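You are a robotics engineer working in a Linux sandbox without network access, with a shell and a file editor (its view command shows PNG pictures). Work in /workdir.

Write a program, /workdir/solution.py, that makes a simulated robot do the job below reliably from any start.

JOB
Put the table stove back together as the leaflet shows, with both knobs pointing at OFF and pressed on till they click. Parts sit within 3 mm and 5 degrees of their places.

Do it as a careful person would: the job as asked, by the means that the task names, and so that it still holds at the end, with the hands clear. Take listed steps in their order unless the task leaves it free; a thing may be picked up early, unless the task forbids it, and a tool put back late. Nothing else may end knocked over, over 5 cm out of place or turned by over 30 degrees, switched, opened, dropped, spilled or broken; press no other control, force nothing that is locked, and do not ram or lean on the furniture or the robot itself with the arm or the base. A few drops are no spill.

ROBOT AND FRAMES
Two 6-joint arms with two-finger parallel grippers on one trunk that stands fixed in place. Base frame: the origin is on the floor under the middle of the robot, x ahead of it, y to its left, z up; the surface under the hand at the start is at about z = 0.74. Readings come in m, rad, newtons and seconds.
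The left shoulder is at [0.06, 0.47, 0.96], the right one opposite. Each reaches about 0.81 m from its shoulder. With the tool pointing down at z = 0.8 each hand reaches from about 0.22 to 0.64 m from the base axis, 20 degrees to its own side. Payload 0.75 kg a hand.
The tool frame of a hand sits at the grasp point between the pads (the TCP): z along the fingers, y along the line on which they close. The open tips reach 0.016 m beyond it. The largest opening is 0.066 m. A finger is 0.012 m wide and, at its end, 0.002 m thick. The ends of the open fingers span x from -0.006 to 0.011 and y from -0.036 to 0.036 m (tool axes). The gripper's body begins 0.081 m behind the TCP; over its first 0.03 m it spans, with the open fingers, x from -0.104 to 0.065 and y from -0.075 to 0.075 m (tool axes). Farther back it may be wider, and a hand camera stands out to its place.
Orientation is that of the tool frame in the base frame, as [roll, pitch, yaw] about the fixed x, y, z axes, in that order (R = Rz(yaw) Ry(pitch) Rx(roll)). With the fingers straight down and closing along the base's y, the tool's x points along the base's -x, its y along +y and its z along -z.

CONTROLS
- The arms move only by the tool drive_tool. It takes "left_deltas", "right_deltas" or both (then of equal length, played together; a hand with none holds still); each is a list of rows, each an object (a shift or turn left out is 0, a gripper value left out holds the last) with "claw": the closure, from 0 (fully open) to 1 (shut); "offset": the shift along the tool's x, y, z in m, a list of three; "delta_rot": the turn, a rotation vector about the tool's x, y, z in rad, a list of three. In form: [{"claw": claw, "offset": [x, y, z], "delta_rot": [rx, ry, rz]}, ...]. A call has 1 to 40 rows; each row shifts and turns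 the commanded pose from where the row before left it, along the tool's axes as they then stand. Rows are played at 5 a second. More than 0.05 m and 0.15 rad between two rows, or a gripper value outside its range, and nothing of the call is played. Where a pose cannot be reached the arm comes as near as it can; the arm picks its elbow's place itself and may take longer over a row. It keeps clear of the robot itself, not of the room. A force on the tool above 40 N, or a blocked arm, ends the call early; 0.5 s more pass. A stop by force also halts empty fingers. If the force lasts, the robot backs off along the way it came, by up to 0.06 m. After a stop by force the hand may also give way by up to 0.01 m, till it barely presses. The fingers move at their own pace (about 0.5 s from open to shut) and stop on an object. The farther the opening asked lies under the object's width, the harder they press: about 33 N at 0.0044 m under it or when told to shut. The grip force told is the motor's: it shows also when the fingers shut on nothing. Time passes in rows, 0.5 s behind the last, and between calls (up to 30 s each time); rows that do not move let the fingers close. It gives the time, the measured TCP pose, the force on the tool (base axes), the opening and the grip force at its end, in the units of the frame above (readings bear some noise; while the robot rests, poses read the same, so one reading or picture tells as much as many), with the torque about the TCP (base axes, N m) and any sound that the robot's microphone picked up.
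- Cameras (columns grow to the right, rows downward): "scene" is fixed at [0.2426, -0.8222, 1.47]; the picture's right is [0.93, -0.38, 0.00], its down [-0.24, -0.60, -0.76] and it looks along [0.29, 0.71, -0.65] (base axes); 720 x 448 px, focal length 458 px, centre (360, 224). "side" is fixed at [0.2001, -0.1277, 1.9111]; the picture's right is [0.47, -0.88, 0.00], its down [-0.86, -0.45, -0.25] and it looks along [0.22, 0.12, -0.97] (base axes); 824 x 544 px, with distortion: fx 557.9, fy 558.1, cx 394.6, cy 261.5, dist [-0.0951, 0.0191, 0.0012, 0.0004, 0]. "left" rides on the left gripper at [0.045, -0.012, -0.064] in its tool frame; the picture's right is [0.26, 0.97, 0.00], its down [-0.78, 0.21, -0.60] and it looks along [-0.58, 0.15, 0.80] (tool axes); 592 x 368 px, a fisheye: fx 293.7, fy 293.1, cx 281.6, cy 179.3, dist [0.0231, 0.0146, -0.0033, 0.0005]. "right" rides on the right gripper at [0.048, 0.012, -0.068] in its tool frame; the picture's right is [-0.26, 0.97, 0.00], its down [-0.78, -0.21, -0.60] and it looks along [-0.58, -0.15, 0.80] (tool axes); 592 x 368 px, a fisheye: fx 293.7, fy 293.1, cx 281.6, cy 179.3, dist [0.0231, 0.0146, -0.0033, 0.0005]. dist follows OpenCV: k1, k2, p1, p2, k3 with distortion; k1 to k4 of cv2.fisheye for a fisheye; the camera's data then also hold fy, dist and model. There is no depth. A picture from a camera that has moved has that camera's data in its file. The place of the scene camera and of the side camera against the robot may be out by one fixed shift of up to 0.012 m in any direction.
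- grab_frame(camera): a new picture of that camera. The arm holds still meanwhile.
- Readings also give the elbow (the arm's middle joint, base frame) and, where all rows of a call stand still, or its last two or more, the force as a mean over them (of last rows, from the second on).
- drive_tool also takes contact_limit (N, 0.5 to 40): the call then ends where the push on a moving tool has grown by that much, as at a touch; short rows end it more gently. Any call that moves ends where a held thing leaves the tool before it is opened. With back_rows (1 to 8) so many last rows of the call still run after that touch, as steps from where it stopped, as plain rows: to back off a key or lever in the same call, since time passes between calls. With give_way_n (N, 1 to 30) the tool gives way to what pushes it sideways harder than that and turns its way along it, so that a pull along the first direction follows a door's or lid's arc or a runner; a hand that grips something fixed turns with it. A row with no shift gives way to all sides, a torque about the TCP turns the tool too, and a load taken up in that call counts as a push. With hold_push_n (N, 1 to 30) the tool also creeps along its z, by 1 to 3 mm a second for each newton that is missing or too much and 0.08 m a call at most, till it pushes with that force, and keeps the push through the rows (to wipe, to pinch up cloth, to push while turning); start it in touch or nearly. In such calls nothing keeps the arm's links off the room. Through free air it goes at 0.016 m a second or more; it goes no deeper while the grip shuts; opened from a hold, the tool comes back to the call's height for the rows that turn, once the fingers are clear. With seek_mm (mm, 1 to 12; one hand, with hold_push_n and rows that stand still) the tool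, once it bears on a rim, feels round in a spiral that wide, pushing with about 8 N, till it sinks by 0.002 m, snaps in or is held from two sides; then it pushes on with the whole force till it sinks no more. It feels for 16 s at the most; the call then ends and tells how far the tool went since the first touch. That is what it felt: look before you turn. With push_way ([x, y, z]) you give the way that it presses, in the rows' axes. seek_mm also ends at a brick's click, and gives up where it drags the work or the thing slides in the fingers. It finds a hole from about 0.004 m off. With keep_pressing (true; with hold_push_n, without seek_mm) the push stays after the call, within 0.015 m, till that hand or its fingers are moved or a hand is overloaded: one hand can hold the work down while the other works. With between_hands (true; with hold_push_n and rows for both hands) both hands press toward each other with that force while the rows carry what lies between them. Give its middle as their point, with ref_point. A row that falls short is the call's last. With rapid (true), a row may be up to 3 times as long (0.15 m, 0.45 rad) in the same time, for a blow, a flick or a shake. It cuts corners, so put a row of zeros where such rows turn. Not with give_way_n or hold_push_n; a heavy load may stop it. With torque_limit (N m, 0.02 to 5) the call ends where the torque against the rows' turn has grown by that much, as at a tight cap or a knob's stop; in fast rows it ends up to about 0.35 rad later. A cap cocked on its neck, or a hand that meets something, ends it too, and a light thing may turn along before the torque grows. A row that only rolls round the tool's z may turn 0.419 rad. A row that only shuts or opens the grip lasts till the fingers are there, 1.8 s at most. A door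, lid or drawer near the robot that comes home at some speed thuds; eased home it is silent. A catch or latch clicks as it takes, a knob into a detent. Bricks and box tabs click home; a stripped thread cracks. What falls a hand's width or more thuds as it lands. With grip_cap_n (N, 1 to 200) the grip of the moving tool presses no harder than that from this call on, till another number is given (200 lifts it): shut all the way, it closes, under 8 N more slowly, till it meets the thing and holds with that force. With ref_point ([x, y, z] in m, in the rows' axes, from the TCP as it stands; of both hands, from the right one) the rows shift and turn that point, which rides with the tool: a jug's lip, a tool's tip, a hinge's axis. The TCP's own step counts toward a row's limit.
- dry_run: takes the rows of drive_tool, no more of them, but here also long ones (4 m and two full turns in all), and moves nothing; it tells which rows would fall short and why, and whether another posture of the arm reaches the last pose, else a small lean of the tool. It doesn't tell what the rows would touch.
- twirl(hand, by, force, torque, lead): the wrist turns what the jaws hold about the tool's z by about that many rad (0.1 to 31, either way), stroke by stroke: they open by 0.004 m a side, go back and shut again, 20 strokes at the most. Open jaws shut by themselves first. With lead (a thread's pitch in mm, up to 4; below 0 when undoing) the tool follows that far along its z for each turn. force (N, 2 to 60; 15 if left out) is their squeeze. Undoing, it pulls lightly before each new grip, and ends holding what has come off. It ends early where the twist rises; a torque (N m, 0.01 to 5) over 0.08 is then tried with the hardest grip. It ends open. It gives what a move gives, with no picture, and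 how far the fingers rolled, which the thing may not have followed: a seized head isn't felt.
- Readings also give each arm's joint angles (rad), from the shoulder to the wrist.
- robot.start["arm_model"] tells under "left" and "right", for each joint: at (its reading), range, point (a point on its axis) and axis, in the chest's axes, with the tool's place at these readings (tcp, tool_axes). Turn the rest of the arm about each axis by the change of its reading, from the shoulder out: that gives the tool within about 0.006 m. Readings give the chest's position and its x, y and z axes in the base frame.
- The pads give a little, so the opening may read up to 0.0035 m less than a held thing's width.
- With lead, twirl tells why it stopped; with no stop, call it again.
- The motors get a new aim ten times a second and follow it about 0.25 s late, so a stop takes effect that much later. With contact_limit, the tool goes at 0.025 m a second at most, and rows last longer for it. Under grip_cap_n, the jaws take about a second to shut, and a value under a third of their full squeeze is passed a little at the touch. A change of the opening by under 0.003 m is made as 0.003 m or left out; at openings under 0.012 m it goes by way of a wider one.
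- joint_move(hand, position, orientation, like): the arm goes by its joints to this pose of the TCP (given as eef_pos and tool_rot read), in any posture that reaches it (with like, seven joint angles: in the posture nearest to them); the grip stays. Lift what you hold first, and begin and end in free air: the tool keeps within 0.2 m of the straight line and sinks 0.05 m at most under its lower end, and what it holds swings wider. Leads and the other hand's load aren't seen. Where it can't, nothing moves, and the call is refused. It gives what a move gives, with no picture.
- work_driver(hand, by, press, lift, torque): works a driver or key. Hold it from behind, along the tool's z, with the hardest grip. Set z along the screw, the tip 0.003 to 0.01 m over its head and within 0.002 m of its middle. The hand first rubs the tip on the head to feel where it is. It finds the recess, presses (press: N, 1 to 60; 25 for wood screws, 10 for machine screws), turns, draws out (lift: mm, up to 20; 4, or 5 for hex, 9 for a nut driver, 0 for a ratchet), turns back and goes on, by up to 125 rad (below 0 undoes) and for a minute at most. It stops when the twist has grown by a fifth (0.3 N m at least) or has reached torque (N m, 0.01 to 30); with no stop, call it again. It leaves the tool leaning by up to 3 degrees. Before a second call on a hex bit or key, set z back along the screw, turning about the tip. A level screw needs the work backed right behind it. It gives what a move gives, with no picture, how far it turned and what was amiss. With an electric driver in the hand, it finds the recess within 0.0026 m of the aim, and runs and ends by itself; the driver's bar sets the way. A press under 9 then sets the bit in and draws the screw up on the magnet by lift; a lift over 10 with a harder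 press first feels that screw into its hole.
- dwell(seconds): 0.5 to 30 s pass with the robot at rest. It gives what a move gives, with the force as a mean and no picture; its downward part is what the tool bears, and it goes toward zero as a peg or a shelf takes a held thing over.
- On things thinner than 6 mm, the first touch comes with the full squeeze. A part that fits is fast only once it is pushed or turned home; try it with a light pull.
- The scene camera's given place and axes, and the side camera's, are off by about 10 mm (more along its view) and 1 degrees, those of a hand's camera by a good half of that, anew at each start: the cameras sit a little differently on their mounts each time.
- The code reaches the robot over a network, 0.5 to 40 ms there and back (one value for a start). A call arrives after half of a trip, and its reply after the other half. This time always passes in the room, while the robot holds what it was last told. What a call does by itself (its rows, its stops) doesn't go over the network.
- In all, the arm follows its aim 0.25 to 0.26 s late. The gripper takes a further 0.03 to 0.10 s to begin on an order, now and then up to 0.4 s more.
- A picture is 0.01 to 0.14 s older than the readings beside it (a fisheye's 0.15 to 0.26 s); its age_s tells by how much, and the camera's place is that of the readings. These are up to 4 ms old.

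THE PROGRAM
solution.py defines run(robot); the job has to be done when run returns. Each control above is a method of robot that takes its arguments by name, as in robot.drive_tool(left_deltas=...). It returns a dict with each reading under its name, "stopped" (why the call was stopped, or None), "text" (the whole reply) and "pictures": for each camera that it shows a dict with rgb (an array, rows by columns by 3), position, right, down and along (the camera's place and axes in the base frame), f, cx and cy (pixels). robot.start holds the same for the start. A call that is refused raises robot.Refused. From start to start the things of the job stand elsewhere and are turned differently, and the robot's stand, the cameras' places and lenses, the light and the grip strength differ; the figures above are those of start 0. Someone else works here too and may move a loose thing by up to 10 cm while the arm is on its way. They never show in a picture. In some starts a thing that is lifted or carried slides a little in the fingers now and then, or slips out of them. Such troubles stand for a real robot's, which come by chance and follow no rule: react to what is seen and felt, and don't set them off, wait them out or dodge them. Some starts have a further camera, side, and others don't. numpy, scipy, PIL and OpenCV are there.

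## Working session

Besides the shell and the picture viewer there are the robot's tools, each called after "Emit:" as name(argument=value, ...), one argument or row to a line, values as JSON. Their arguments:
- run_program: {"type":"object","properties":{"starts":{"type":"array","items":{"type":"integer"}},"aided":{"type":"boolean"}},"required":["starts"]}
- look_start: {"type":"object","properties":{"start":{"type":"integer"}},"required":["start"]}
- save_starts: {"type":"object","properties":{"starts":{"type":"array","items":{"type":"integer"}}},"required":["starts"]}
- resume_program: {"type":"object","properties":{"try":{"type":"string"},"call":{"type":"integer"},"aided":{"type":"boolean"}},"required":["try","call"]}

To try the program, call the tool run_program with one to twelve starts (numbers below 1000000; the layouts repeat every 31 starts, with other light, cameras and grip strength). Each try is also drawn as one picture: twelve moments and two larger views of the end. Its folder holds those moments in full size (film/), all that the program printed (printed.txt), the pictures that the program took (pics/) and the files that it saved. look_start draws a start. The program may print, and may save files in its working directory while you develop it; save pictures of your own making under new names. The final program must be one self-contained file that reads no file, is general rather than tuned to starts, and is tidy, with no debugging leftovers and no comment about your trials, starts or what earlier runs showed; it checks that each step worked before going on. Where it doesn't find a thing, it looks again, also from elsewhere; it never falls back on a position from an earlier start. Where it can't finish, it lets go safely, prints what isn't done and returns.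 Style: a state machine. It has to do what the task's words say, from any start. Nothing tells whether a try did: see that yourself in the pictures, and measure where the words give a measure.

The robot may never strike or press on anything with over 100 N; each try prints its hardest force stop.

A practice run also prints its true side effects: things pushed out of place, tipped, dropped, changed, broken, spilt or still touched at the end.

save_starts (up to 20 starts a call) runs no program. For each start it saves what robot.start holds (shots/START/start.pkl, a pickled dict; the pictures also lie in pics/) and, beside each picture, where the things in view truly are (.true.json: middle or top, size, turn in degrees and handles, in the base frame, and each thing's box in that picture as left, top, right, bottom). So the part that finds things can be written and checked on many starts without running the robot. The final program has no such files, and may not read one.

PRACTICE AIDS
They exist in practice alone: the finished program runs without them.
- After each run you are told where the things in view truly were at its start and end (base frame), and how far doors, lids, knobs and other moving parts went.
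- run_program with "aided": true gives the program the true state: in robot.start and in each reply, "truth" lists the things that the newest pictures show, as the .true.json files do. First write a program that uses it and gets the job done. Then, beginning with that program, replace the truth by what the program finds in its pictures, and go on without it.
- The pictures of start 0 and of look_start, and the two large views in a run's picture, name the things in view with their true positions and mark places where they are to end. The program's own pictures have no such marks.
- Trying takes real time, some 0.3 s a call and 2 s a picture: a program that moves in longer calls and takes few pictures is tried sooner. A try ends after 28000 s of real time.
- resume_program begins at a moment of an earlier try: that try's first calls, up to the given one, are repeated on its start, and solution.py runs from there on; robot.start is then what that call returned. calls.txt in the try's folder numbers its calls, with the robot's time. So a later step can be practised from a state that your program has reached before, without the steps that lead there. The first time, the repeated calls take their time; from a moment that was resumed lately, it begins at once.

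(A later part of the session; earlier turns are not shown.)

```bash
cd /workdir/dev; cat p4_things.py p6_room.py
```

```text
# ---------------------------------------------------------------------------
# The stove and its parts. The stove's frame lies in the middle of its top,
# x pointing to OFF; a part's frame lies in the middle of its foot.
# ---------------------------------------------------------------------------

TABLE_Z, BOARD_Z, STOVE_Z = 0.740, 0.748, 0.808
STOVE_CORNERS = np.array([(-130, -235, 0), (130, -235, 0), (130, 235, 0), (-130, 235, 0)]) * MM
WELLS = {'left': (25.2, 122.4), 'right': (25.2, -122.4)}
SPINDLES = {'left': (-96.8, 33.1), 'right': (-96.8, -33.1)}
JET_RADII = {'left': 7.1, 'right': 9.1}
BOWL_WALL = np.array([(2, 45), (14, 58.5), (18.6, 62)]) * MM  # heights and radii of its inside
LUG = (64.5, 64.5)  # four lugs stand round each well, on its diagonals


def stove_shape(filled=()):
    """filled names the sides whose well has got its bowl."""
    shape = Shape()
    shape.mark(STOVE_CORNERS[:, :2] / MM, 0, (14, 24, 14, 24), ANY)
    for side, (x, y) in SPINDLES.items():
        shape.mark([(-78, y - 1.2), (-55.4, y - 1.2), (-55.4, y + 1.2), (-78, y + 1.2)], 0, (5, 1, 5, 1), DARK)
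        shape.cylinder(2.7, 0, 15.1, 6, BRASS, centre=(x, y), ends=(1,))
        shape.cylinder(JET_RADII[side], -12, 2, 14, BRASS, fillet=1.5, centre=WELLS[side], ends=(1,))
        if side not in filled:
            shape.circle(66.55, -0.45, 48, 1, DARK, DARK, centre=WELLS[side])
    return shape


def jet_shape(side):
    shape = Shape()
    shape.cylinder(JET_RADII[side], -12, 2, 24, BRASS, fillet=1.5, ends=(1,))
    return shape


def bowl_shape():
    shape = Shape()
    shape.circle(75, 18.6, 72, 1, ANY, ANY)
    shape.circle(63.6, 18.6, 56, 1, ANY, ANY, wall=-1)
    shape.circle(20.7, 2, 28, 1, ANY, ANY, wall=-1)
    shape.screens = [(np.zeros(2), 0.075, 0.016, 0.0186), (np.zeros(2), 0.055, 0, 0.016)]
    return shape


def burner_shape(radius):
    shape = Shape()
    shape.cylinder(radius, 30, 41, 40, BRASS, fillet=0.2)
    shape.cylinder(17, 0, 30, 24, ANY, ends=(-1,), fillet=1)
    shape.circle(13.45, 41, 20, 1, ANY, wall=-1)
    shape.paint(BRASS, [((radius + 13.45) / 2, 41, 1), (radius, 35.5, 0), ((radius + 17) / 2, 30, -1)])
    return shape


def cap_shape(radius):
    shape = Shape()
    shape.cylinder(radius, 6.5, 14, 48, DARK, fillet=2)
    shape.paint(DARK, [(radius - 3, 14, 1), (radius - 3, 6.5, -1)])
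    return shape


def support_shape():
    shape = Shape()
    for facing, z in ((1, 7.1), (-1, 0)):
        shape.circle(87, z, 56, facing, DARK)
        shape.circle(82.1, z, 56, facing, DARK, wall=-1)
    corners = [(37.4, 31.8), (80.9, 26), (80.9, 9), (86.8, 9), (86.8, 34), (83, 38), (37.4, 37)]
    for k in range(4):
        shape.plate(corners, (6, 3, 0, 4, 0, 7, 1), 4.7, k * math.pi / 2, DARK)
    return shape


def knob_shape():
    shape = Shape()
    shape.cylinder(17, 0, 18, 36, DARK, fillet=1.5)
    shape.mark([(2.4, -1.5), (14.6, -1.5), (14.6, 1.5), (2.4, 1.5)], 29, (6, 2, 6, 2), LIGHT)
    shape.paint(DARK, [(12, 18, 1), (17, 9, 0)])
    return shape


PAD = np.array([4.5, 0, 12]) * MM
ALL_TURNS = np.array([pose(axes=rot_z(k * DEG)) for k in range(0, 360, 10)])
TURNS_BETWEEN_LUGS = np.array([pose(axes=rot_z(k * DEG)) for k in range(0, 360, 10) if abs(k % 90 - 45) > 10])


def tool_axes(heading, lean=0.0, roll=0.0):
    """Fingers down, leaning toward the heading, with the camera under the leaning hand."""
    return rot_z(heading) @ rot_y(-lean) @ rot_x(roll) @ np.diag([-1.0, 1.0, -1.0])


def grasp_at(point, heading, lean, roll=0.0):
    """The tool's pose with its pads at the point."""
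    axes = tool_axes(heading, lean, roll)
    return pose(np.array(point) * MM - axes @ PAD, axes)


def leaning_grasps(most, point_at, headings=(0,)):
    """Grasps (the tool as the part is taken, carried and set down, and a cost) that lean more and more."""
    grasps = []
    for heading, lean in itertools.product(headings, np.arange(0, most + 1, 5) * DEG):
        grasp = grasp_at(point_at(lean), heading, lean)
        grasps.append((grasp, grasp, grasp, 0.3 * lean + 0.6 * lean ** 2))
    return grasps


def bowl_grasps():
    """One finger deep inside the wall and one under the flange: the bowl hangs between three points."""
    grasps = []
    for side, take, give in itertools.product((1, -1), (25, 30), (30, 35, 40)):
        stages = ((-60 - 0.04 * take, 9.1 + 0.1 * take, take), (-59.7, 13.4, 52.5), (-61, 13.5, give))
        tools = [grasp_at((0, y, z), (1 - side) * math.pi / 2, 0, side * roll * DEG) for y, z, roll in stages]
        grasps.append((*tools, 0.02 * (take - 25) + 0.02 * abs(give - 35)))
    return grasps


class Kind:
    """What is known of a kind of part (sizes in mm).

    profile: the radii and heights of its hull. tilts: the ways in which it rests, in degrees.
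    repeat: the turn about its axis that leaves it the same, 0 where it is round.
    widths: the openings at which it is held. opening: the opening with which the hand goes over it.
    mouth, seat: the heights of its foot over the stove where it first meets it and where it is home."""

    def __init__(self, name, shape, profile, tilts, repeat, grasps, widths, opening, mouth, seat):
        self.name, self.family, self.shape, self.profile = name, name.split()[-1], shape, np.array(profile) * MM
        self.radius, self.height = self.profile.max(0)
        self.hull = np.array([rot_z(k * math.pi / 6) @ [r, 0, z] for r, z in self.profile for k in range(12)])
        self.middle = self.height / 2 * UP
        self.tilts, self.repeat = np.array(tilts) * DEG, repeat * DEG
        self.turns = ALL_TURNS[::repeat // 10 or 1]
        self.takes, self.holds, self.gives, self.costs = (np.array(column) for column in zip(*grasps))
        self.widths, self.opening = np.array(widths) * MM, opening * MM
        self.mouth, self.seat = mouth * MM, seat * MM

    def resting(self, spot, axes):
        """The part's frame when it rests so turned, its middle over a spot on a level face."""
        place = pose(spot - axes @ self.middle * [1, 1, 0], axes)
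        return shifted(place, -(self.hull @ axes[2]).min() * UP)

    def postures(self, spot):
        """The part resting over a spot in all the ways that it can."""
        yaws = np.arange(0, self.repeat, 15 * DEG) if self.repeat else [0]
        return [self.resting(spot, rot_z(way) @ rot_y(tilt) @ rot_z(yaw)) for tilt in self.tilts
                for way in np.arange(0, 360, 20 if tilt else 360) * DEG for yaw in (yaws[::6] if tilt else yaws)]


def burner_kind(size, radius):
    lying = math.atan2(30, radius - 17) / DEG
    return Kind(size + ' burner', burner_shape(radius), [(17, 0), (radius, 30), (radius, 41)],
                (0, 16, lying - 14, lying), 0, leaning_grasps(90, lambda lean: (0, 0, 35.5)),
                (2 * radius - 4, 2 * radius + 1.5), 66, 2.5, -23)


def cap_kind(size, radius):
    return Kind(size + ' cap', cap_shape(radius), [(12, 0), (radius, 6.5), (radius, 14)],
                (0, math.atan2(6.5, radius - 11) / DEG), 0,
                leaning_grasps(65, lambda lean: (0, 0, 7 + 4 * math.cos(lean) + 5 * math.sin(lean))),
                (2 * radius - 4, 2 * radius + 1.5), 66, 17.8, 11)


BOWL = Kind('drip bowl', bowl_shape(), [(45, 0), (75, 16.6), (75, 18.6)], (0,), 0, bowl_grasps(), (0.6, 15), 22, 10, -16.6)
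BURNERS = {'left': burner_kind('small', 23), 'right': burner_kind('large', 29)}
CAPS = {'left': cap_kind('small', 23), 'right': cap_kind('large', 29)}
SUPPORT = Kind('pan support', support_shape(), [(87, 0), (87, 38)], (0,), 90,
               leaning_grasps(60, lambda lean: (-48, 0, 33)), (2.5, 7), 26, 8, 0)
KNOB = Kind('knob', knob_shape(), [(17, 0), (17, 29)], (0,), 360,
            leaning_grasps(45, lambda lean: (0, 0, 22.3 + 4 * math.cos(lean) + 5 * math.sin(lean)), (0, math.pi)),
            (6, 11), 26, 16, 1.5)


class Part:
    """A part, the side on which it belongs, and its place in the room (None while that is unknown)."""

    def __init__(self, kind, side):
        self.kind, self.side = kind, side
        self.place, self.score, self.last_seen, self.mistakes = None, 0, None, []
        self.seated, self.clicked, self.tries = False, False, 0

    def __str__(self):
        return f'{self.side} {self.kind.name}'

    def start(self):
        """The part's frame for a grasp: level if it is nearly so, and, if it is round, with a level y axis."""
        axes = self.place[:3, :3]
        if self.kind.radius < 0.04 and tilt_of(self.place) < 7 * DEG:
            axes = levelled(self.place)[:3, :3]
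        if not self.kind.repeat:
            tilted = tilt_of(pose(axes=axes)) > 7 * DEG
            axes = swing(UP, axes[:, 2]) @ rot_z(math.atan2(axes[1, 2], axes[0, 2]) if tilted else 0)
        top = self.kind.height * UP
        return pose(apply(self.place, top) - axes @ top, axes)

    def seat(self, stove):
        x, y = (SPINDLES if self.kind is KNOB else WELLS)[self.side]
        return stove @ pose((x * MM, y * MM, self.kind.seat), rot_z(45 * DEG if self.kind is SUPPORT else 0))

    def sits(self, stove, slack=0.0045):
        """Whether the part, as last seen, is in its seat."""
        if self.place is None:
            return False
        seen = inverse(self.seat(stove)) @ self.place
        off = apply(seen, self.kind.height * UP) - self.kind.height * UP
        turned = abs(wrap(yaw_of(seen), self.kind.repeat)) if self.kind.repeat else 0
        return (norm(off[:2]) < slack and abs(off[2]) < 0.0048 and turned < 4.5 * DEG
                and tilt_of(seen) < (2.5 if self.kind.radius > 0.04 else 8) * DEG)


def parts_in_order():
    steps = ({'left': BOWL, 'right': BOWL}, BURNERS, CAPS, {'left': SUPPORT, 'right': SUPPORT}, {'left': KNOB, 'right': KNOB})
    return [Part(kind, side) for step in steps for side, kind in step.items()]


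# ---------------------------------------------------------------------------
# The room: what stands where, and ways for the hands that keep clear of it
# ---------------------------------------------------------------------------

BODY_POINTS = np.array([(x, y, z) for z in (-81, -111) for x in np.linspace(-104, 65, 8) for y in np.linspace(-75, 75, 7)
                        if z == -81 or abs(y) == 75 or x in (-104, 65)]
                       + [(x, y, z) for x, z in ((38, -72), (58, -57)) for y in (-25, 0, 25)]
                       + [(45 * math.cos(k), 45 * math.sin(k), z) for z in (-155, -200) for k in range(6)]) * MM
GAZE_START, GAZE = np.array([0.0475, 0, -0.0675]), unit(np.array([-0.5, 0, 0.87]))
BACK = pose([0, 0, -0.022])
SHUT_TIPS = np.concatenate([finger_corners(0, side, np.arange(16, 0, -0.25) * MM).reshape(-1, 3) for side in (1, -1)])
STANDS = [(-0.1, 0.19), (-0.1, 0.125), (-0.1, -0.125), (-0.1, -0.19)]


def finger_points(opening):
    depths = np.array([16, 10, 3, -5, -14, -24, -36, -50, -64]) * MM
    return np.concatenate([finger_corners(opening, side, depths).reshape(-1, 3) for side in (1, -1)])


def hand_points(opening):
    return np.vstack([BODY_POINTS, finger_points(opening)])


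def carried(tools, points):
    """The points as each of the tool poses carries them."""
    return points @ tools[..., :3, :3].swapaxes(-1, -2) + tools[..., None, :3, 3]


def distance_to(frame, points, low, high, radius=None):
    """How far the points are from a box, or from a cylinder between two heights; below 0 inside it."""
    local = apply(inverse(frame), points)
    if radius is None:
        beyond = np.maximum(np.array(low) - local, local - np.array(high))
    else:
        beyond = np.stack([np.hypot(local[..., 0], local[..., 1]) - radius,
                           np.maximum(low - local[..., 2], local[..., 2] - high)], -1)
    return np.linalg.norm(np.maximum(beyond, 0), axis=-1) + np.minimum(beyond.max(-1), 0)


def shortage(value, wanted, least):
    """A cost: 0 from the wanted value on, 1 at the least that will do, and very high below that."""
    share = np.maximum(wanted - value, 0) / (wanted - least)
    return share ** 2 + 100 * np.maximum(share - 1, 0)


def driven_to(tools, seat, way):
    """How far along the way, from its seat, the shut fingers inside a bowl make it stand at least."""
    points = carried(tools, SHUT_TIPS) - seat[:3, 3]
    radii = np.interp(points[..., 2], *BOWL_WALL.T, right=1)
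    return (points @ way - np.sqrt(np.maximum(radii ** 2 - (points @ np.cross(UP, way)) ** 2, 0))).max(-1)


class Plan:
    """The arm for a part, its tool in the part's frame, and that frame where it is taken and where it goes."""

    def __init__(self, cost, arm, kind, grasp, start, goal, final):
        self.cost, self.arm = cost, arm
        self.take, self.hold, self.give = kind.takes[grasp], kind.holds[grasp], kind.gives[grasp]
        self.start, self.goal, self.final = start, goal, final
        self.mouth = STOVE_Z + (kind.mouth if final else 0)


class Room:
    def __init__(self):
        self.stove, self.stove_known = pose([0.58, 0, STOVE_Z]), False
        self.parts = parts_in_order()

    def move_stove(self, stove):
        """The stove stands elsewhere now, and the parts in their seats with it."""
        for part in self.parts:
            if part.seated:
                part.place = stove @ inverse(self.stove) @ part.place
        self.stove = stove

    def gaps(self, points, ignored=None):
        """How far sets of points stay from the stove, its leaflet, the robot's deck and the parts."""
        half = apply(inverse(self.stove), points)
        half[..., 1] = abs(half[..., 1])
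        gaps = [distance_to(self.stove, points, (-0.131, -0.236, -0.1), (0.131, 0.236, 0)),
                distance_to(self.stove, points, (0.16, -0.23, -0.1), (0.5, 0.23, 0.2)),
                distance_to(pose(np.array([*LUG, 0]) * MM), abs(half - np.array([*WELLS['left'], 0]) * MM), 0, 0.007, 0.008),
                distance_to(pose(np.array([*SPINDLES['left'], 0]) * MM), half, 0, 0.016, 0.004),
                distance_to(pose(), points, (-1, -1, 0), (0.18, 1, 0.835))]
        gaps += [distance_to(part.place, points, 0, part.kind.height, part.kind.radius)
                 for part in self.parts if part.place is not None and part is not ignored]
        return np.min([gap.min(-1) for gap in gaps], 0)

    def clearance(self, points, ignored=None):
        """The same with the boards, and with what may lie on the table beyond them."""
        beyond = abs(apply(inverse(self.stove), points)[..., 1]) - 0.52
        floor = BOARD_Z + np.clip(beyond, 0, 0.045)
        return np.minimum(self.gaps(points, ignored), (points[..., 2] - floor).min(-1))

    def gaze(self, arm, aim, heading, lean, distance):
        """A safe pose near the wished one from which the hand's camera looks at the aim."""
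        wishes = np.array(list(itertools.product(span(60 * DEG, 15 * DEG), np.arange(-10, 61, 5) * DEG, (0, 0.03, 0.07))))
        tools = np.array([pose(aim, tool_axes(heading + h, l)) @ pose(-GAZE_START - (distance + d) * GAZE) for h, l, d in wishes])
        costs = (abs(wishes - [0, lean, 0]) @ [1, 2, 5] + 3 * shortage(arm.freedom(tools), 0.25, 0.03)
                 + 3 * shortage(self.clearance(carried(tools, hand_points(FULL_OPENING))), 0.045, 0.025))
        return tools[costs.argmin()] if costs.min() < 8 else None

    def route(self, arm, target, load):
        """The joint angles to pass on the lowest way to the target that keeps hand and load clear."""
        points = np.vstack([hand_points(arm.opening), load])
        ends = np.array([arm.tool, target])
        wanted = min(0.02, self.clearance(carried(ends, points)).min() - 0.003)
        best, most = None, -math.inf
        for height, middle in itertools.product((0, 0.86, 0.89, 0.92, 0.96, 1.0, 1.05), ([], [arm.home])):
            raised = [shifted(end, max(height - end[2, 3], 0) * UP) for end in ends]
            stops = np.clip(arm.joints_for(np.array([raised[0], *middle, raised[1], target])), JOINT_LOW, JOINT_HIGH)
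            tools = [arm.tool_at(a + share * (b - a)) for a, b in zip([arm.joints, *stops], stops)
                     for share in np.linspace(0, 1, 2 + int(abs(b - a).max() / 0.04))]
            room = self.clearance(carried(np.array(tools), points)).min() - (0.01 if middle and height < 1.05 else 0)
            if room > most:
                best, most = stops, room
            if room >= wanted:
                break
        return best if most > min(wanted, 0.002) else None

    def hand_cost(self, arm, tools, part):
        """How awkward the tool poses are for the arm, and how near its body comes to things."""
        joints = arm.joints_for(tools)
        return (shortage(arm.freedom(tools), 0.4, 0.0) + shortage(arm.freedom(tools @ BACK), 0.3, 0.0)
                + 0.1 * abs(joints[..., 3]) + 0.04 * abs(joints[..., 5])
                + shortage(self.clearance(carried(tools, BODY_POINTS), part), 0.03, 0.002))

    def take_cost(self, arm, part, starts):
        """The cost of each grasp on the part, for each of the frames by which it may be taken."""
        kind = part.kind
        tools = starts @ kind.takes[:, None]
        fingers = carried(tools, finger_points(kind.opening))
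        floor = apply(part.place, kind.hull)[:, 2].min()
        return (self.hand_cost(arm, tools, part) + shortage(self.gaps(fingers, part), 0.012, -0.002)
                + shortage(fingers[..., 2].min(-1) - floor, 0.002, -0.001) + 2 * starts[:, 2, 1] ** 2)

    def push(self, arm, part, offset):
        """The way in which to push a bowl that is so far off its seat, and the tool's pose at the end of the push."""
        seat, pushes = part.seat(self.stove), []
        x, y, _ = seat[:3, 3] - SHOULDERS[arm.name]
        for turn in span(45 * DEG, 15 * DEG):
            way = rot_z(turn) @ unit(-offset)
            tools = np.array([pose(seat[:3, 3] + 0.055 * way, tool_axes(math.atan2(y, x) + heading, lean))
                              for heading in span(45 * DEG, 15 * DEG) for lean in np.arange(0, 56, 5) * DEG])
            tips = carried(tools, SHUT_TIPS)
            tools[:, :3, 3] += seat[:3, 3] + 0.055 * way + 0.013 * UP - tips[range(len(tools)), tips[..., 2].argmin(1)]
            tools[:, :3, 3] -= driven_to(tools, seat, way)[:, None] * way
            costs = (self.hand_cost(arm, tools, part) + 4 * turn ** 2
                     + 700 * abs(driven_to(pose(0.001 * UP) @ tools, seat, way)))
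            pushes.append((costs.min(), way, tools[costs.argmin()]))
        cost, way, tool = min(pushes, key=lambda push: push[0])
        note(f'  push cost {cost:.1f} lean {math.acos(-tool[2,2])/DEG:.0f} way', way[:2] * 10)  #dbg
        return (way, tool) if cost < 8 else None

    def goals(self, part):
        """The frames in which the part may be set down, with their costs: its seat, or a free spot on the stove."""
        seats = part.seat(self.stove) @ (TURNS_BETWEEN_LUGS if part.kind is BOWL else part.kind.turns)
        goals = [(seats, 0, True)]
        if part.kind in BURNERS.values():
            goals += [(seats @ pose(rise * UP), 100 * rise, True) for rise in (0.009, 0.017)]
        if tilt_of(part.start()) > 35 * DEG:
            for x, y in STANDS:
                stand = self.stove @ pose([x, y, 0])
                if self.gaps(apply(stand, part.kind.hull) + 0.03 * UP, part) > 0.02 and (y > 0) == (part.side == 'left'):
                    goals.append((stand @ ALL_TURNS, 0.5 + 3 * (0.19 - abs(y)), False))
        return goals

    def plan(self, arms, part, near=None):
        """The best way to take the part and set it down; with near, rather one whose tool lies near that pose."""
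        kind, plans = part.kind, []
        starts = part.start() @ kind.turns
        for arm in arms:
            takes = self.take_cost(arm, part, starts) + (0 if arm.name == part.side else 0.3)
            if near is not None:
                takes += 0.3 * np.linalg.norm((starts @ kind.takes[:, None] - near)[..., :3, :3], axis=(2, 3))
            for goals, extra, final in self.goals(part) if takes.min() < 5 else ():
                gives = self.hand_cost(arm, goals @ kind.gives[:, None], part)
                costs = kind.costs * (1 if final else 0.3) + takes.min(1) + gives.min(1) + extra
                k = costs.argmin()
                plans.append(Plan(costs[k], arm, kind, k, starts[takes[k].argmin()], goals[gives[k].argmin()], final))
        return min((plan for plan in plans if plan.cost < 8), key=lambda plan: plan.cost, default=None)
```

```bash
cd /workdir/dev; cat p5_arm.py p7_find.py hooks.py
```

```text
# ---------------------------------------------------------------------------
# The arms
# ---------------------------------------------------------------------------

SHOULDERS = {'left': np.array([0.06, 0.47, 0.96]), 'right': np.array([0.06, -0.47, 0.96])}
UPPER_ARM, FOREARM, HAND = np.array([0.06, 0.0, 0.3]), 0.3, 0.1997
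FULL_OPENING = 0.066
JOINT_LOW = np.array([-2.9, -1.7, 0.3, -2.9, 0.12, -2.9])
JOINT_HIGH = np.array([2.9, 1.21, 2.7, 2.9, 2.1, 2.9])
# Friction: the idle way of a joint's command when it reverses, and the least jump that the joint makes.
JOINT_PLAY = np.array([9, 21, 9, 1, 0, 6]) * 0.001
JOINT_JUMP = np.array([2.5, 4, 6, 7, 7, 9]) * 0.001
# Joint zeros, shift and tilt of the arm's foot, shift and turn of the hand: how far each may be out.
ERROR_SIZES = np.array([0.025, 0.02, 0.02, 0.05, 0.04, 0.05] + [0.006] * 3 + [0.007] * 2 + [0.001] * 3 + [0.003] * 3)


def forward(joints):
    """The tool's pose, from the shoulder."""
    upper = rot_z(joints[0]) @ rot_y(joints[1])
    lower = upper @ rot_y(joints[2])
    axes = lower @ rot_z(joints[3]) @ rot_y(joints[4]) @ rot_z(joints[5])
    return pose(upper @ UPPER_ARM + FOREARM * lower[:, 2] + HAND * axes[:, 2], axes)


def backward(frames):
    """The joint angles for tool poses, from the shoulder. Out of reach, the elbow is straight."""
    axes = frames[..., :3, :3]
    x, y, z = np.moveaxis(frames[..., :3, 3] - HAND * axes[..., 2], -1, 0)
    upper, crook = norm(UPPER_ARM), math.atan2(UPPER_ARM[0], UPPER_ARM[2])
    bend = np.arccos(np.clip((x * x + y * y + z * z - upper ** 2 - FOREARM ** 2) / (2 * upper * FOREARM), -1, 1))
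    rise = np.arctan2(np.hypot(x, y), z) - np.arctan2(FOREARM * np.sin(bend), upper + FOREARM * np.cos(bend))
    turn, pitch = np.arctan2(y, x), rise + bend
    along = np.stack([np.cos(turn) * np.sin(pitch), np.sin(turn) * np.sin(pitch), np.cos(pitch)], -1)
    across = np.stack([-np.sin(turn), np.cos(turn), 0 * turn], -1)
    wrist = np.stack([np.cross(across, along), across, along], -2) @ axes
    return np.stack([turn, rise - crook, bend + crook, np.arctan2(wrist[..., 1, 2], wrist[..., 0, 2]),
                     np.arccos(np.clip(wrist[..., 2, 2], -1, 1)), np.arctan2(wrist[..., 2, 1], -wrist[..., 2, 0])], -1)


class Arm:
    """One arm. Its readings are corrected by the fitted errors, and its commands lead by the joints' friction."""

    def __init__(self, robot, name):
        self.robot, self.name, self.sounds = robot, name, ''
        self.set_errors(np.zeros(len(ERROR_SIZES)))
        self.read(robot.start)
        self.command = self.joints.copy()
        self.ways = np.zeros(6)
        self.home = pose([0.3, SHOULDERS[name][1], 1.03], tool_axes(0))
        camera = View(robot.start['pictures'][name], self.opening).camera
        self.told_mount = self.mount = inverse(forward(self.joints)) @ shifted(camera, -SHOULDERS[name])

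    def set_errors(self, errors):
        self.errors = errors
        self.foot = pose(SHOULDERS[self.name] + errors[6:9], rot([*errors[9:11], 0]))
        self.hand = nudged(np.eye(4), errors[11:])

    def tool_at(self, joints):
        return self.foot @ forward(joints + self.errors[:6]) @ self.hand

    def joints_for(self, tools):
        return backward(inverse(self.foot) @ tools @ inverse(self.hand)) - self.errors[:6]

    def freedom(self, tools):
        """How far the joints stay from their limits, from a straight elbow and from a straight wrist."""
        joints = self.joints_for(tools)
        return np.minimum(joints - JOINT_LOW - np.maximum(-self.errors[:6], 0), JOINT_HIGH - joints).min(-1)

    @property
    def tool(self):
        return self.tool_at(self.joints)

    def read(self, reply):
        axes = Rotation.from_euler('xyz', reply[self.name + '_tool_rot']).as_matrix()
        self.joints = backward(pose(np.array(reply[self.name + '_eef_pos']) - SHOULDERS[self.name], axes))
        self.opening = reply[self.name + '_grip_width']
        self.squeeze = reply[self.name + '_gripper_force']
        self.force = np.array(reply[self.name + '_contact_force'])
        self.reply, self.sounds = reply, self.sounds + str(reply.get('heard') or '')

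    def drive(self, rows, **options):
        self.read(self.robot.drive_tool(**{self.name + '_deltas': rows}, **options))
        if self.reply['stopped']:
            self.command, self.ways = self.joints.copy(), np.zeros(6)
        return not self.reply['stopped']

    def follow(self, path, **options):
        """Passes through the joint angles of the path, one a row. Tells whether the arm went unhindered."""
        expected, rows = self.joints.copy(), []
        for joints in path:
            moves = abs(joints - expected) > 0.6 * JOINT_JUMP
            ways = np.where(moves, np.sign(joints - expected), self.ways)
            command = self.command + moves * (joints - expected) + (ways - self.ways) * JOINT_PLAY / 2
            command = np.clip(command, JOINT_LOW - 0.07, JOINT_HIGH + 0.01)
            step = difference(forward(self.command), forward(command))
            pieces = int(max(norm(step[:3]) / 0.049, norm(step[3:]) / 0.149)) + 1
            rows += [{'offset': (rot(-step[3:] * k / pieces) @ step[:3] / pieces).tolist(),
                      'delta_rot': (step[3:] / pieces).tolist()} for k in range(pieces)]
            self.command, self.ways, expected = command, ways, np.where(moves, joints, expected)
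        rows.append({'offset': [0, 0, 0]})
        return all(self.drive(rows[first:first + 40], **options) for first in range(0, len(rows), 40))

    def sweep(self, joints, **options):
        """Goes to the joint angles by the joints, with a soft start and a soft end."""
        start = self.joints
        tools = [forward(start + share * (joints - start)) for share in np.linspace(0, 1, 9)]
        steps = np.array([difference(a, b) for a, b in zip(tools, tools[1:])])
        count = 2 + int(8 * max(np.linalg.norm(steps[:, :3], axis=1).max() / 0.028,
                                np.linalg.norm(steps[:, 3:], axis=1).max() / 0.09, abs(joints - start).max() / 0.8))
        shares = (1 - np.cos(np.linspace(0, math.pi, count + 1)[1:])) / 2
        return self.follow(start + shares[:, None] * (joints - start), **options)

    def glide(self, target, pace=0.012, **options):
        """Goes to the pose in a straight line."""
        start = self.tool
        step = difference(start, target)
        count = 1 + int(max(norm(step[:3]), norm(step[3:]) * 0.2) / pace)
        tools = np.array([blend(start, target, (k + 1) / count) for k in range(count)])
        return self.freedom(tools).min() > -0.07 and self.follow(self.joints_for(tools), **options)

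    def miss(self, target, point, joints):
        """How far a point of the tool lies from its target, and how far the tool is turned from it."""
        tool = self.tool_at(joints)
        return np.concatenate([apply(target, point) - apply(tool, point), rotvec(target[:3, :3] @ tool[:3, :3].T)])

    def settle(self, target, point, slack, tries=10):
        """Corrects the pose in free air, by the joints whose jumps suit best, till it is within the slack."""
        for _ in range(tries):
            miss = self.miss(target, point, self.joints) / slack
            if norm(miss) < 1:
                return True
            gains = np.stack([miss - self.miss(target, point, self.joints + 1e-4 * e) / slack for e in np.eye(6)], 1) / 1e-4
            scatter = ((gains * JOINT_JUMP * 0.4) ** 2).sum(0)
            best, choice = miss @ miss, None
            for used in np.array(list(itertools.product((0, 1), repeat=6))[1:], bool):
                turns = np.zeros(6)
                turns[used] = np.linalg.solve(gains[:, used].T @ gains[:, used] + 100 * np.eye(used.sum()), gains[:, used].T @ miss)
                turns = np.sign(turns) * np.clip(abs(turns), JOINT_JUMP, 0.05)
                left = norm(miss - gains @ turns) ** 2 + scatter[used].sum()
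                if left < best:
                    best, choice = left, turns
            if choice is None or not self.follow(self.joints + np.array([[0.6], [1]]) * choice):
                break
        return norm(self.miss(target, point, self.joints) / slack) < 2

    def seek(self, force):
        """Presses straight down, feeling round for the hole."""
        down = -self.tool[2, :3]
        self.drive([{'offset': [0, 0, 0]}] * 3, hold_push_n=force, seek_mm=4, push_way=down.tolist())
        self.command, self.ways = self.joints.copy(), np.zeros(6)

    def grip(self, opening, **options):
        return self.drive([{'claw': min(max(1 - opening / FULL_OPENING, 0.0), 1.0)}], **options)

    def look(self):
        """A picture of the hand's camera, taken at rest."""
        self.read(self.robot.dwell(seconds=0.5))
        return self.view_of(self.robot.grab_frame(camera=self.name))

    def view_of(self, reply):
        view = View(reply['pictures'][self.name], self.opening)
        view.joints = backward(shifted(view.camera, -SHOULDERS[self.name]) @ inverse(self.told_mount))
        self.place_camera(view)
        return view

    def place_camera(self, view):
        view.camera = self.tool_at(view.joints) @ self.mount
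        view.mask_fingers(self.mount)

    def find_mount(self, views):
        """Fits the camera's place on the hand to the fingers in the views."""
        for view in views:
            view.camera, view.clear = np.eye(4), view.field
        told = inverse(self.told_mount)
        places = grid(told, span(0.012, 0.0015), span(0.012, 0.0015), span(0.02, 0.002))
        scores = sum(view.scan(Fingers.outline(view, told), places, 2) for view in views[:3])
        fits = [fit(views, Fingers, place, 0.006, 0.007, (6, 4, 3, 2, 2), told) for place in peaks(places, scores, 4, 0.003)]
        best = max(fits, key=lambda found: found.met, default=Fit(told))
        self.mount = inverse(best.place)
        for view in views:
            self.place_camera(view)
        return best.quality > 0.6


# ---------------------------------------------------------------------------
# Finding the stove, and the arms' errors from pictures of it
# ---------------------------------------------------------------------------

def search_stove(view, shape, guess, reach, turn):
    """The best fit of the stove within that reach and turn of a guess."""
    step = max(0.005, reach / 30)
    places = grid(guess, span(reach, step), span(reach, step), yaws=span(turn, 2.5 * DEG))
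    outline = [column[::2] for column in shape.outline(view, guess)]
    starts = peaks(places, view.scan(outline, places, 4), 5, 0.012)
    fits = [fit([view], shape, place, 0.03, 0.07, (16, 12, 9, 7, 5, 3, 2, 2)) for place in starts]
    return max(fits, key=lambda found: found.met, default=Fit(guess))


def level_stove(views, shape, guesses):
    """The level stove, near one of the guesses, that suits the views best."""
    fits = [fit(views, shape, pose([*guess[:2, 3], STOVE_Z], rot_z(yaw_of(guess))), (0.01, 0.01, 0.0002),
                (0.0002, 0.0002, 0.03), (8, 6, 4, 3, 2)) for guess in guesses]
    best = max(fits, key=lambda found: found.met * (found.quality > 0.55))
    return best.place if best.quality > 0.55 else guesses[0]


def calibrate(arms, sightings, stove):
    """Sets the arms' errors so that all sightings (arm, joints, stove from the camera, its information)
    agree on one level stove, and gives that stove."""
    size = len(ERROR_SIZES)
    state = np.concatenate([arm.errors for arm in arms] + [stove[:2, 3], [yaw_of(stove)]])
    stiffness = np.concatenate([1 / ERROR_SIZES ** 2 for _ in arms] + [np.zeros(3)])

    def adopt(values):
        for k, arm in enumerate(arms):
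            arm.set_errors(values[k * size:(k + 1) * size])
        place = pose([*values[-3:-1], STOVE_Z], rot_z(values[-1]))
        return place, np.array([difference(place, arm.tool_at(joints) @ arm.mount @ seen)
                                for arm, joints, seen, _ in sightings])

    floor = np.diag([0.0004 ** 2] * 3 + [0.001 ** 2] * 3)
    weights = np.array([np.linalg.inv(0.5 * np.linalg.inv(sighting[3] + np.eye(6)) + floor) for sighting in sightings])
    trust = np.ones(len(sightings))
    for _ in range(5):
        misses = adopt(state)[1]
        gains = np.stack([adopt(state + 1e-6 * e)[1] - misses for e in np.eye(len(state))], -1) / 1e-6
        weighted = gains.swapaxes(1, 2) @ weights * trust[:, None, None]
        state = state - np.linalg.solve((weighted @ gains).sum(0) + np.diag(stiffness + 1e-6),
                                        (weighted @ misses[..., None]).sum(0)[:, 0] + stiffness * state)
        stove, misses = adopt(state)
        squares = np.einsum('ni,nij,nj->n', misses, weights, misses)
        trust = 1 / (1 + squares / 40)
    return stove


# ---------------------------------------------------------------------------
# Finding the parts
# ---------------------------------------------------------------------------

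def likely_places(views, shape, guesses, reach, step, rises=(0,)):
    """Places round the guesses, with their quick scores in the views."""
    places, scores = [], []
    for guess in guesses:
        places.append(grid(guess, span(reach, step), span(reach, step), rises))
        scores.append(np.zeros(len(places[-1])))
        for view in views:
            blur = min(max(round(0.6 * step * view.focal[0] / norm(guess[:3, 3] - view.camera[:3, 3])), 1.5), 4)
            outline = shape.outline(view, guess)
            outline = [column[::1 + len(column) // 70] for column in outline]
            scores[-1] += np.maximum(view.scan(outline, places[-1], blur), 0) * view.tint(shape, places[-1])
    return np.concatenate(places), np.concatenate(scores)


def best_fit(views, shape, guesses, reach, step, rises=(0,), shift=0.004, turn=0.08):
    """The best fit of the shape within that reach of one of the guesses."""
    places, scores = likely_places(views, shape, guesses, reach, step, rises)
    each = len(places) // len(guesses)
    tops = sorted((first + scores[first:first + each].argmax() for first in range(0, len(places), each)),
                  key=lambda k: -scores[k])
    starts = list(places[tops[:3]]) + peaks(places, scores, 3, 2 * step)[1:]
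    fits = [fit(views, shape, start, shift, turn, (7, 5, 4, 3, 2, 2)) for start in starts]
    for found in fits:
        found.score *= np.mean([view.tint(shape, found.place[None]) for view in views])
    return max(fits, key=lambda found: found.score)


def ground(stove, point):
    """The spot under a point, on the stove or else between table and board."""
    x, y, _ = apply(inverse(stove), point)
    return np.array([*point[:2], STOVE_Z if abs(x) < 0.13 and abs(y) < 0.235 else (TABLE_Z + BOARD_Z) / 2])


def seeing(views, kind, place):
    """The views that show most of a part at that place, the nearest first."""
    hull = apply(place, kind.hull)
    distances = [norm(view.camera[:3, 3] - place[:3, 3]) for view in views]
    return [views[k] for k in np.argsort(distances)
            if distances[k] < 0.42 and views[k].sees(views[k].project(hull)).mean() > 0.5][:3]


def sightings(views, kind, stove, centre, reach):
    """The fits of a kind of part within that reach of a centre, wherever the views may show one."""
    tile, found = 0.06, []
    spots = [ground(stove, place[:3, 3]) for place in grid(pose(centre), span(reach, tile), span(reach, tile))]
    spots = [spot for spot in spots if min(norm((spot - shoulder)[:2]) for shoulder in SHOULDERS.values()) < 0.82
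             and 0.18 < spot[0] and abs(apply(inverse(stove), spot)[1]) < 0.62]
    for view in views:
        guesses = [pose(spot) for spot in spots if seeing([view], kind, pose(spot))]
        seeds = peaks(*likely_places([view], kind.shape, guesses, tile / 2, 0.004), 3, 1.2 * kind.radius) if guesses else []
        for seed in seeds:
            if all(norm((seed[:3, 3] - other.place[:3, 3])[:2]) > 0.012 or other.score < 0.6 for other in found):
                postures, around = kind.postures(seed[:3, 3]), 0.021 if len(kind.tilts) > 1 else 0.009
                first = best_fit([view], kind.shape, postures, around, 0.003, turn=0.15)
                if first.score > 0.4:
                    found.append(closer_fit(seeing(views, kind, first.place) or [view], kind, stove, first.place))
    return found


def closer_fit(views, kind, stove, guess):
    """The best fit of a part close to a guess, resting in whichever way."""
    guesses = [guess] + kind.postures(ground(stove, apply(guess, kind.middle)))
    return best_fit(views, kind.shape, guesses, 0.008, 0.002, (-0.003, 0.003), 0.005, 0.12)


def bowl_offset(view, part, stove):
    """How far a bowl in its well is from the jet's axis, or None where the view does not show both."""
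    def near(shape, place, rise, turn):
        return max((fit([view], shape, start, (0.003, 0.003, rise), turn, (5, 4, 3, 2, 2))
                    for start in grid(place, span(0.002, 0.002), span(0.002, 0.002))), key=lambda found: found.met)

    bowl = near(BOWL.shape, part.seat(stove), 0.0015, 0.002)
    jet = near(jet_shape(part.side), pose(bowl.place[:3, 3] - BOWL.seat * UP), 1e-5, 1e-5)
    note(f'  bowl q{bowl.quality:.2f}/{bowl.met} jet q{jet.quality:.2f}/{jet.met}', (bowl.place[:3, 3] - jet.place[:3, 3])[:2] * 1000, (jet.place[:3, 3] + BOWL.seat * UP - part.seat(stove)[:3, 3]) * 1000, true_of(JOB[0], view, BOWL, part.seat(stove))); keep(view, BOWL, bowl.place, 'bowl')  #dbg
    if bowl.quality > 0.5 and jet.quality > 0.5 and jet.met > 7:
        return (bowl.place[:3, 3] - jet.place[:3, 3]) * [1, 1, 0]
    return None


def overlap(kind, place, other):
    """Whether a part of that kind at that place would stand where another part stands."""
    if other.place is None or other.seated and kind.family != other.kind.family:
        return False
    apart = norm((apply(place, kind.middle) - apply(other.place, other.kind.middle))[:2])
    if SUPPORT in (kind, other.kind) and min(kind.radius, other.kind.radius) < 0.04:
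        return False
    return apart < 0.7 * (kind.radius + other.kind.radius)


import pickle, time
np.set_printoptions(suppress=True, precision=1, linewidth=200)
LOG = dict(lines=[], pics=[], keeps=[]); JOB = []
NAMES = {'small cap': 'small burner cap', 'large cap': 'large burner cap', 'knob': 'stove knob'}
def note(*a, quiet=False):
    t = JOB[0].arms[0].reply['time'] if JOB else 0
    if JOB: t = max(x.reply['time'] for x in JOB[0].arms)
    LOG['lines'].append(f'{t:5.0f} p{len(LOG["pics"])-1} ' + ' '.join(str(x) for x in a))
def keep(view, kind, place, tag):
    LOG['keeps'].append(dict(pic=view.index, kind=getattr(kind, 'name', 'stove'), place=place, tag=tag, camera=view.camera))
def note_fit(job, part, found, tag):
    c = apply(inverse(job.room.stove) @ found.place, part.kind.middle) * 1000
    o = f'  {tag} {part} s{found.score:.2f} q{found.quality:.2f}/{found.met} at {c} tilt {tilt_of(found.place)/DEG:.0f}'
    if part.place is not None and tag != 'adopt': o += f' moved {(apply(found.place, part.kind.middle) - apply(part.place, part.kind.middle))*1000}'
    note(o); LOG['keeps'].append(dict(pic=len(LOG['pics'])-1, kind=part.kind.name, place=found.place, tag=tag))
def true_of(job, view, kind, near):
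    T = LOG['pics'][view.index]['truth']
    if not T: return ''
    st = [t for t in T if t['name'] == 'table stove']
    if st: LOG['true_stove'] = pose([*st[0]['centre'][:2], STOVE_Z], rot_z((st[0]['yaw'] + 90) * DEG))
    if 'true_stove' not in LOG: return ''
    S = LOG['true_stove']; c = apply(inverse(job.room.stove) @ near, kind.middle)
    ts = [t for t in T if t['name'] == NAMES.get(kind.name, kind.name)]
    if not ts: return ' TRUE none'
    t = min(ts, key=lambda t: norm(apply(inverse(S), t['centre']) - c))
    return f" TRUE {(apply(inverse(S), t['centre']) - c) * 1000} tilt {t['tilt']} yaw {wrap((t['yaw'] + 90) * DEG - yaw_of(S)) / DEG:.0f} z {(t['foot_top_z'][0] - STOVE_Z) * 1000:.0f}"
def note_after(job, view, found):
    k = job.part.kind; g = job.plan.goal; S = inverse(job.room.stove)
    off = (apply(S @ found.place, k.height * UP) - apply(S @ (job.part.seat(job.room.stove) if job.plan.final else g), k.height * UP)) * 1000
    note(f'  after q{found.quality:.2f}/{found.met} {off} tilt {tilt_of(found.place)/DEG:.1f} yaw {yaw_of(S @ found.place)/DEG:.1f}' + true_of(job, view, k, job.part.seat(job.room.stove) if job.plan.final else g))
    keep(view, k, found.place, 'after')
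_view_of = Arm.view_of
def view_of(self, reply):
    v = _view_of(self, reply); v.index = len(LOG['pics'])
    p = dict(reply['pictures'][self.name]); p['rgb'] = cv2.imencode('.png', p['rgb'])[1]
    LOG['pics'].append(dict(pic=p, arm=self.name, opening=self.opening, camera=v.camera, mount=self.mount, joints=v.joints, stove=JOB[0].room.stove if JOB else None, truth=reply.get('truth')))
    return v
Arm.view_of = view_of
_read = Arm.read
def read(self, reply):
    _read(self, reply)
    if reply.get('stopped') or reply.get('heard'): note('  !!', self.name, reply.get('stopped'), reply.get('heard'))
Arm.read = read
def run(robot):
    job = Job(robot); JOB.append(job); t0 = time.process_time()
    try:
        job.run()
    finally:
        LOG['stove'] = job.room.stove; LOG['arms'] = {a.name: (a.errors, a.mount, a.told_mount) for a in job.arms}
        LOG['parts'] = [(str(p), p.place, p.seated, p.tries) for p in job.room.parts]
        open('notes.txt', 'w').write('\n'.join(LOG['lines']) + '\n'); pickle.dump(LOG, open('log.pkl', 'wb'))
        print('tries', [p.tries for p in job.room.parts], f'cpu {time.process_time()-t0:.0f}')
```

```bash
cd /workdir/dev; export OMP_NUM_THREADS=1; cat t_push.py x3.py t_plan.py t_end.py; python t_push.py 027
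```

```text
exec(open('/workdir/dev/t_lib.py').read())
for run in sorted(glob.glob('runs/'+sys.argv[1]+'_start*')):
    L=load(run.split('/')[1]); print(run)
    for way,tool,seat,_,i in L.get('pushes',[]):
        a,b=L['offs'].get(i-1),L['offs'].get(i)
        if a is None or b is None: print('none'); continue
        hd=unit(tool[:3,2]*[1,1,0]-tool[:3,0]*[1,1,0]); low=(carried(tool,SHUT_TIPS)-seat[:3,3])[:,2].min(); side=np.cross(UP,way)
        print(f'{L["pics"][i]["arm"][0]} lean {lean_of(tool):2.0f} ang {math.atan2(np.cross(hd,way)[2],hd@way)/DEG:4.0f} low {low*1000:.1f} pred {driven_to(tool,seat,way)*1000:4.1f} | {a@way*1000:4.1f} -> {b@way*1000:4.1f} side {(b-a)@side*1000:4.1f}')

_choose = Job.choose
def choose(self):
    return None if self.room.parts[0].seated and self.room.parts[1].seated else _choose(self)
Job.choose = choose
_centre, _off, _driven = Job.centre_bowl, bowl_offset, driven_to
def centre_bowl(self):
    """alternate pushes; each aims 1 mm past the middle"""
    global bowl_offset
    rng = np.random.default_rng(len(LOG['pics']))
    def off(view, part, stove):
        o = _off(view, part, stove); LOG.setdefault('offs', {})[view.index] = o
        return None if o is None else 0.003 * unit(o + rng.normal(size=3) * [.0004, .0004, 0])
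    bowl_offset = off
    _centre(self); _centre(self); off(self.arm.look(), self.part, self.room.stove)
    return self.choose
Job.centre_bowl = centre_bowl
exec(open('/workdir/dev/t_lib.py').read())
rng=np.random.default_rng(1)
for s in map(int,sys.argv[1:]):
    arms=[FakeArm(n,rng.normal(size=17)*ERROR_SIZES*.8) for n in ('left','right')]
    r=true_room(s); o=f'{s:2d}'; t0=time.time()
    for p in r.parts:
        pl=r.plan(arms,p)
        if pl and not pl.final:
            o+=f' [{pl.cost:.1f} {lean_of(pl.start@pl.take):.0f}>{lean_of(pl.goal@pl.give):.0f}]'; p.place=pl.goal; pl=r.plan(arms,p)
        o+=f' {pl.arm.name[0]}{pl.cost:.1f}/{lean_of(pl.goal@pl.give):.0f}' if pl else ' NONE'
        if pl and pl.goal[2,3]>p.seat(r.stove)[2,3]+.001: o+=f'+{(pl.goal[2,3]-p.seat(r.stove)[2,3])*1000:.0f}'
        p.place=p.seat(r.stove)
    print(o,f'{time.time()-t0:.1f}s')
exec(open('/workdir/dev/t_lib.py').read())
import collections
R=collections.defaultdict(list)
for run in sorted(glob.glob('runs/'+sys.argv[1]+'_start*')):
    L=load(run.split('/')[1]); last={}
    for e in L['pics']:
        T=e['truth'] or []; st=[t for t in T if t['name']=='table stove']
        if not st: continue
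        S=pose([*st[0]['centre'][:2],STOVE_Z],rot_z((st[0]['yaw']+90)*DEG))
        for t in T:
            c=apply(inverse(S),t['centre'])*1000; sg=np.sign(c[1]); c[:2]-=(-96,33*sg) if t['name']=='stove knob' else (26,122.4*sg)
            if norm(c[:2])<8 and t['name'] in NAMES.values() and c[2]<21: last[t['name'].replace('small ','').replace('large ',''),sg]=c[:2]
    for (n,sg),c in last.items(): R[n].append(c)
for n,c in R.items():
    c=np.array(c); print(n,len(c),'mean',c.mean(0),'r',np.sort(np.hypot(*c.T))[-20:])
print(np.array(R['drip bowl']).T)
runs/027_start0
l lean 10 ang   80 low 13.1 pred -0.4 | -1.7 ->  0.2 side -0.3
l lean 10 ang  -74 low 13.0 pred  0.0 | -1.1 -> -0.9 side  0.2
l lean 25 ang -166 low 13.1 pred  0.3 | -1.0 ->  0.6 side -0.5
l lean 25 ang  -43 low 13.8 pred  0.2 | -0.7 ->  1.0 side  0.1
l lean 25 ang  158 low 13.0 pred  1.8 | -0.9 ->  2.1 side  0.3
l lean 25 ang  -26 low 15.1 pred -2.9 | -2.2 -> -1.9 side  1.1
l lean 25 ang  -45 low 14.4 pred  0.0 | -2.2 ->  0.1 side  0.4
l lean  5 ang  -86 low 14.0 pred -0.1 | -0.9 -> -0.9 side  0.1
l lean 10 ang  -72 low 9.5 pred  0.4 | -0.9 -> -0.6 side -0.0
l lean 25 ang  -40 low 14.1 pred  1.0 | -0.2 ->  1.3 side  0.3
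l lean 25 ang  171 low 12.7 pred  1.4 | -1.6 ->  1.9 side  0.2
l lean 35 ang    6 low 14.5 pred  1.4 | -1.9 ->  3.4 side  0.0
r lean 15 ang  -78 low 10.3 pred -1.1 | -1.1 -> -1.1 side -0.1
r lean 35 ang  -15 low 10.6 pred  0.4 | -0.7 ->  1.7 side  0.4
r lean 25 ang -171 low 13.3 pred  0.1 | -2.1 ->  2.1 side -0.5
r lean 35 ang    6 low 14.1 pred  0.3 | -2.2 ->  2.2 side  0.7
r lean 25 ang  165 low 14.8 pred -0.2 | -2.3 ->  2.2 side  0.4
r lean 25 ang   29 low 13.7 pred  2.2 | -2.3 ->  0.8 side -0.2
r lean 25 ang -168 low 12.0 pred -1.2 | -0.8 -> -0.7 side -0.0
r lean 10 ang   76 low 15.6 pred -0.5 | -0.2 ->  0.3 side  0.2
r lean 25 ang  -45 low 12.9 pred  0.5 | -0.3 ->  1.2 side -0.3
r lean 10 ang   81 low 12.3 pred  0.3 | -1.2 ->  2.2 side -0.4
r lean 25 ang  -56 low 11.5 pred  1.1 | -2.2 ->  2.0 side  1.0
r lean 10 ang   83 low 14.5 pred  1.0 | -2.1 ->  2.0 side -0.8
runs/027_start18
l lean 35 ang  101 low 8.5 pred -0.5 | -1.5 -> -1.7 side -0.5
l lean 29 ang  148 low 9.2 pred  0.8 | -1.6 -> -1.5 side  0.1
l lean 35 ang  102 low 12.4 pred  0.4 | -1.7 ->  0.7 side  0.5
l lean 45 ang  -68 low 10.9 pred  3.5 | -0.7 ->  2.5 side -0.1
l lean 35 ang  109 low 11.7 pred  2.0 | -2.5 ->  2.2 side -0.3
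l lean 40 ang  -82 low 9.1 pred  4.9 | -2.1 ->  2.7 side  0.2
l lean 40 ang   78 low 12.9 pred -0.1 | -2.7 ->  1.3 side -0.4
l lean 25 ang -149 low 9.9 pred  0.9 | -1.6 -> -1.4 side -0.3
l lean 30 ang -110 low 11.3 pred -0.1 | -1.5 -> -1.4 side  0.2
l lean 40 ang  -97 low 12.9 pred  0.3 | -1.1 ->  0.1 side  0.0
l lean 30 ang -175 low 11.4 pred  0.8 | -0.8 -> -0.3 side  0.1
l lean 29 ang  112 low 7.8 pred  4.0 | -0.6 ->  1.9 side  0.4
r lean 25 ang  127 low 8.0 pred  0.0 | -0.6 -> -0.5 side  0.1
r lean 35 ang   61 low 13.3 pred  0.1 | -0.5 ->  0.7 side -0.1
r lean 25 ang -147 low 13.1 pred  0.4 | -0.8 ->  1.4 side  0.0
r lean 40 ang   56 low 11.8 pred  0.6 | -1.3 ->  0.8 side -0.2
r lean 35 ang -104 low 11.0 pred  1.3 | -0.8 ->  2.0 side  0.1
r lean 30 ang  113 low 14.3 pred  0.5 | -2.0 ->  0.6 side -0.0
r lean 35 ang  -77 low 12.7 pred -1.0 | -0.6 -> -0.1 side -0.1
r lean 40 ang   36 low 13.5 pred -0.7 |  0.1 ->  1.2 side -0.8
r lean 25 ang -127 low 10.6 pred  0.2 | -1.2 ->  0.3 side  0.0
r lean 29 ang  110 low 9.1 pred  1.2 | -0.9 -> -0.2 side  0.0
r lean 25 ang  150 low 15.0 pred  0.3 | -0.2 ->  0.5 side  0.1
r lean 35 ang   82 low 13.8 pred  1.1 | -0.1 ->  0.7 side -0.4
```

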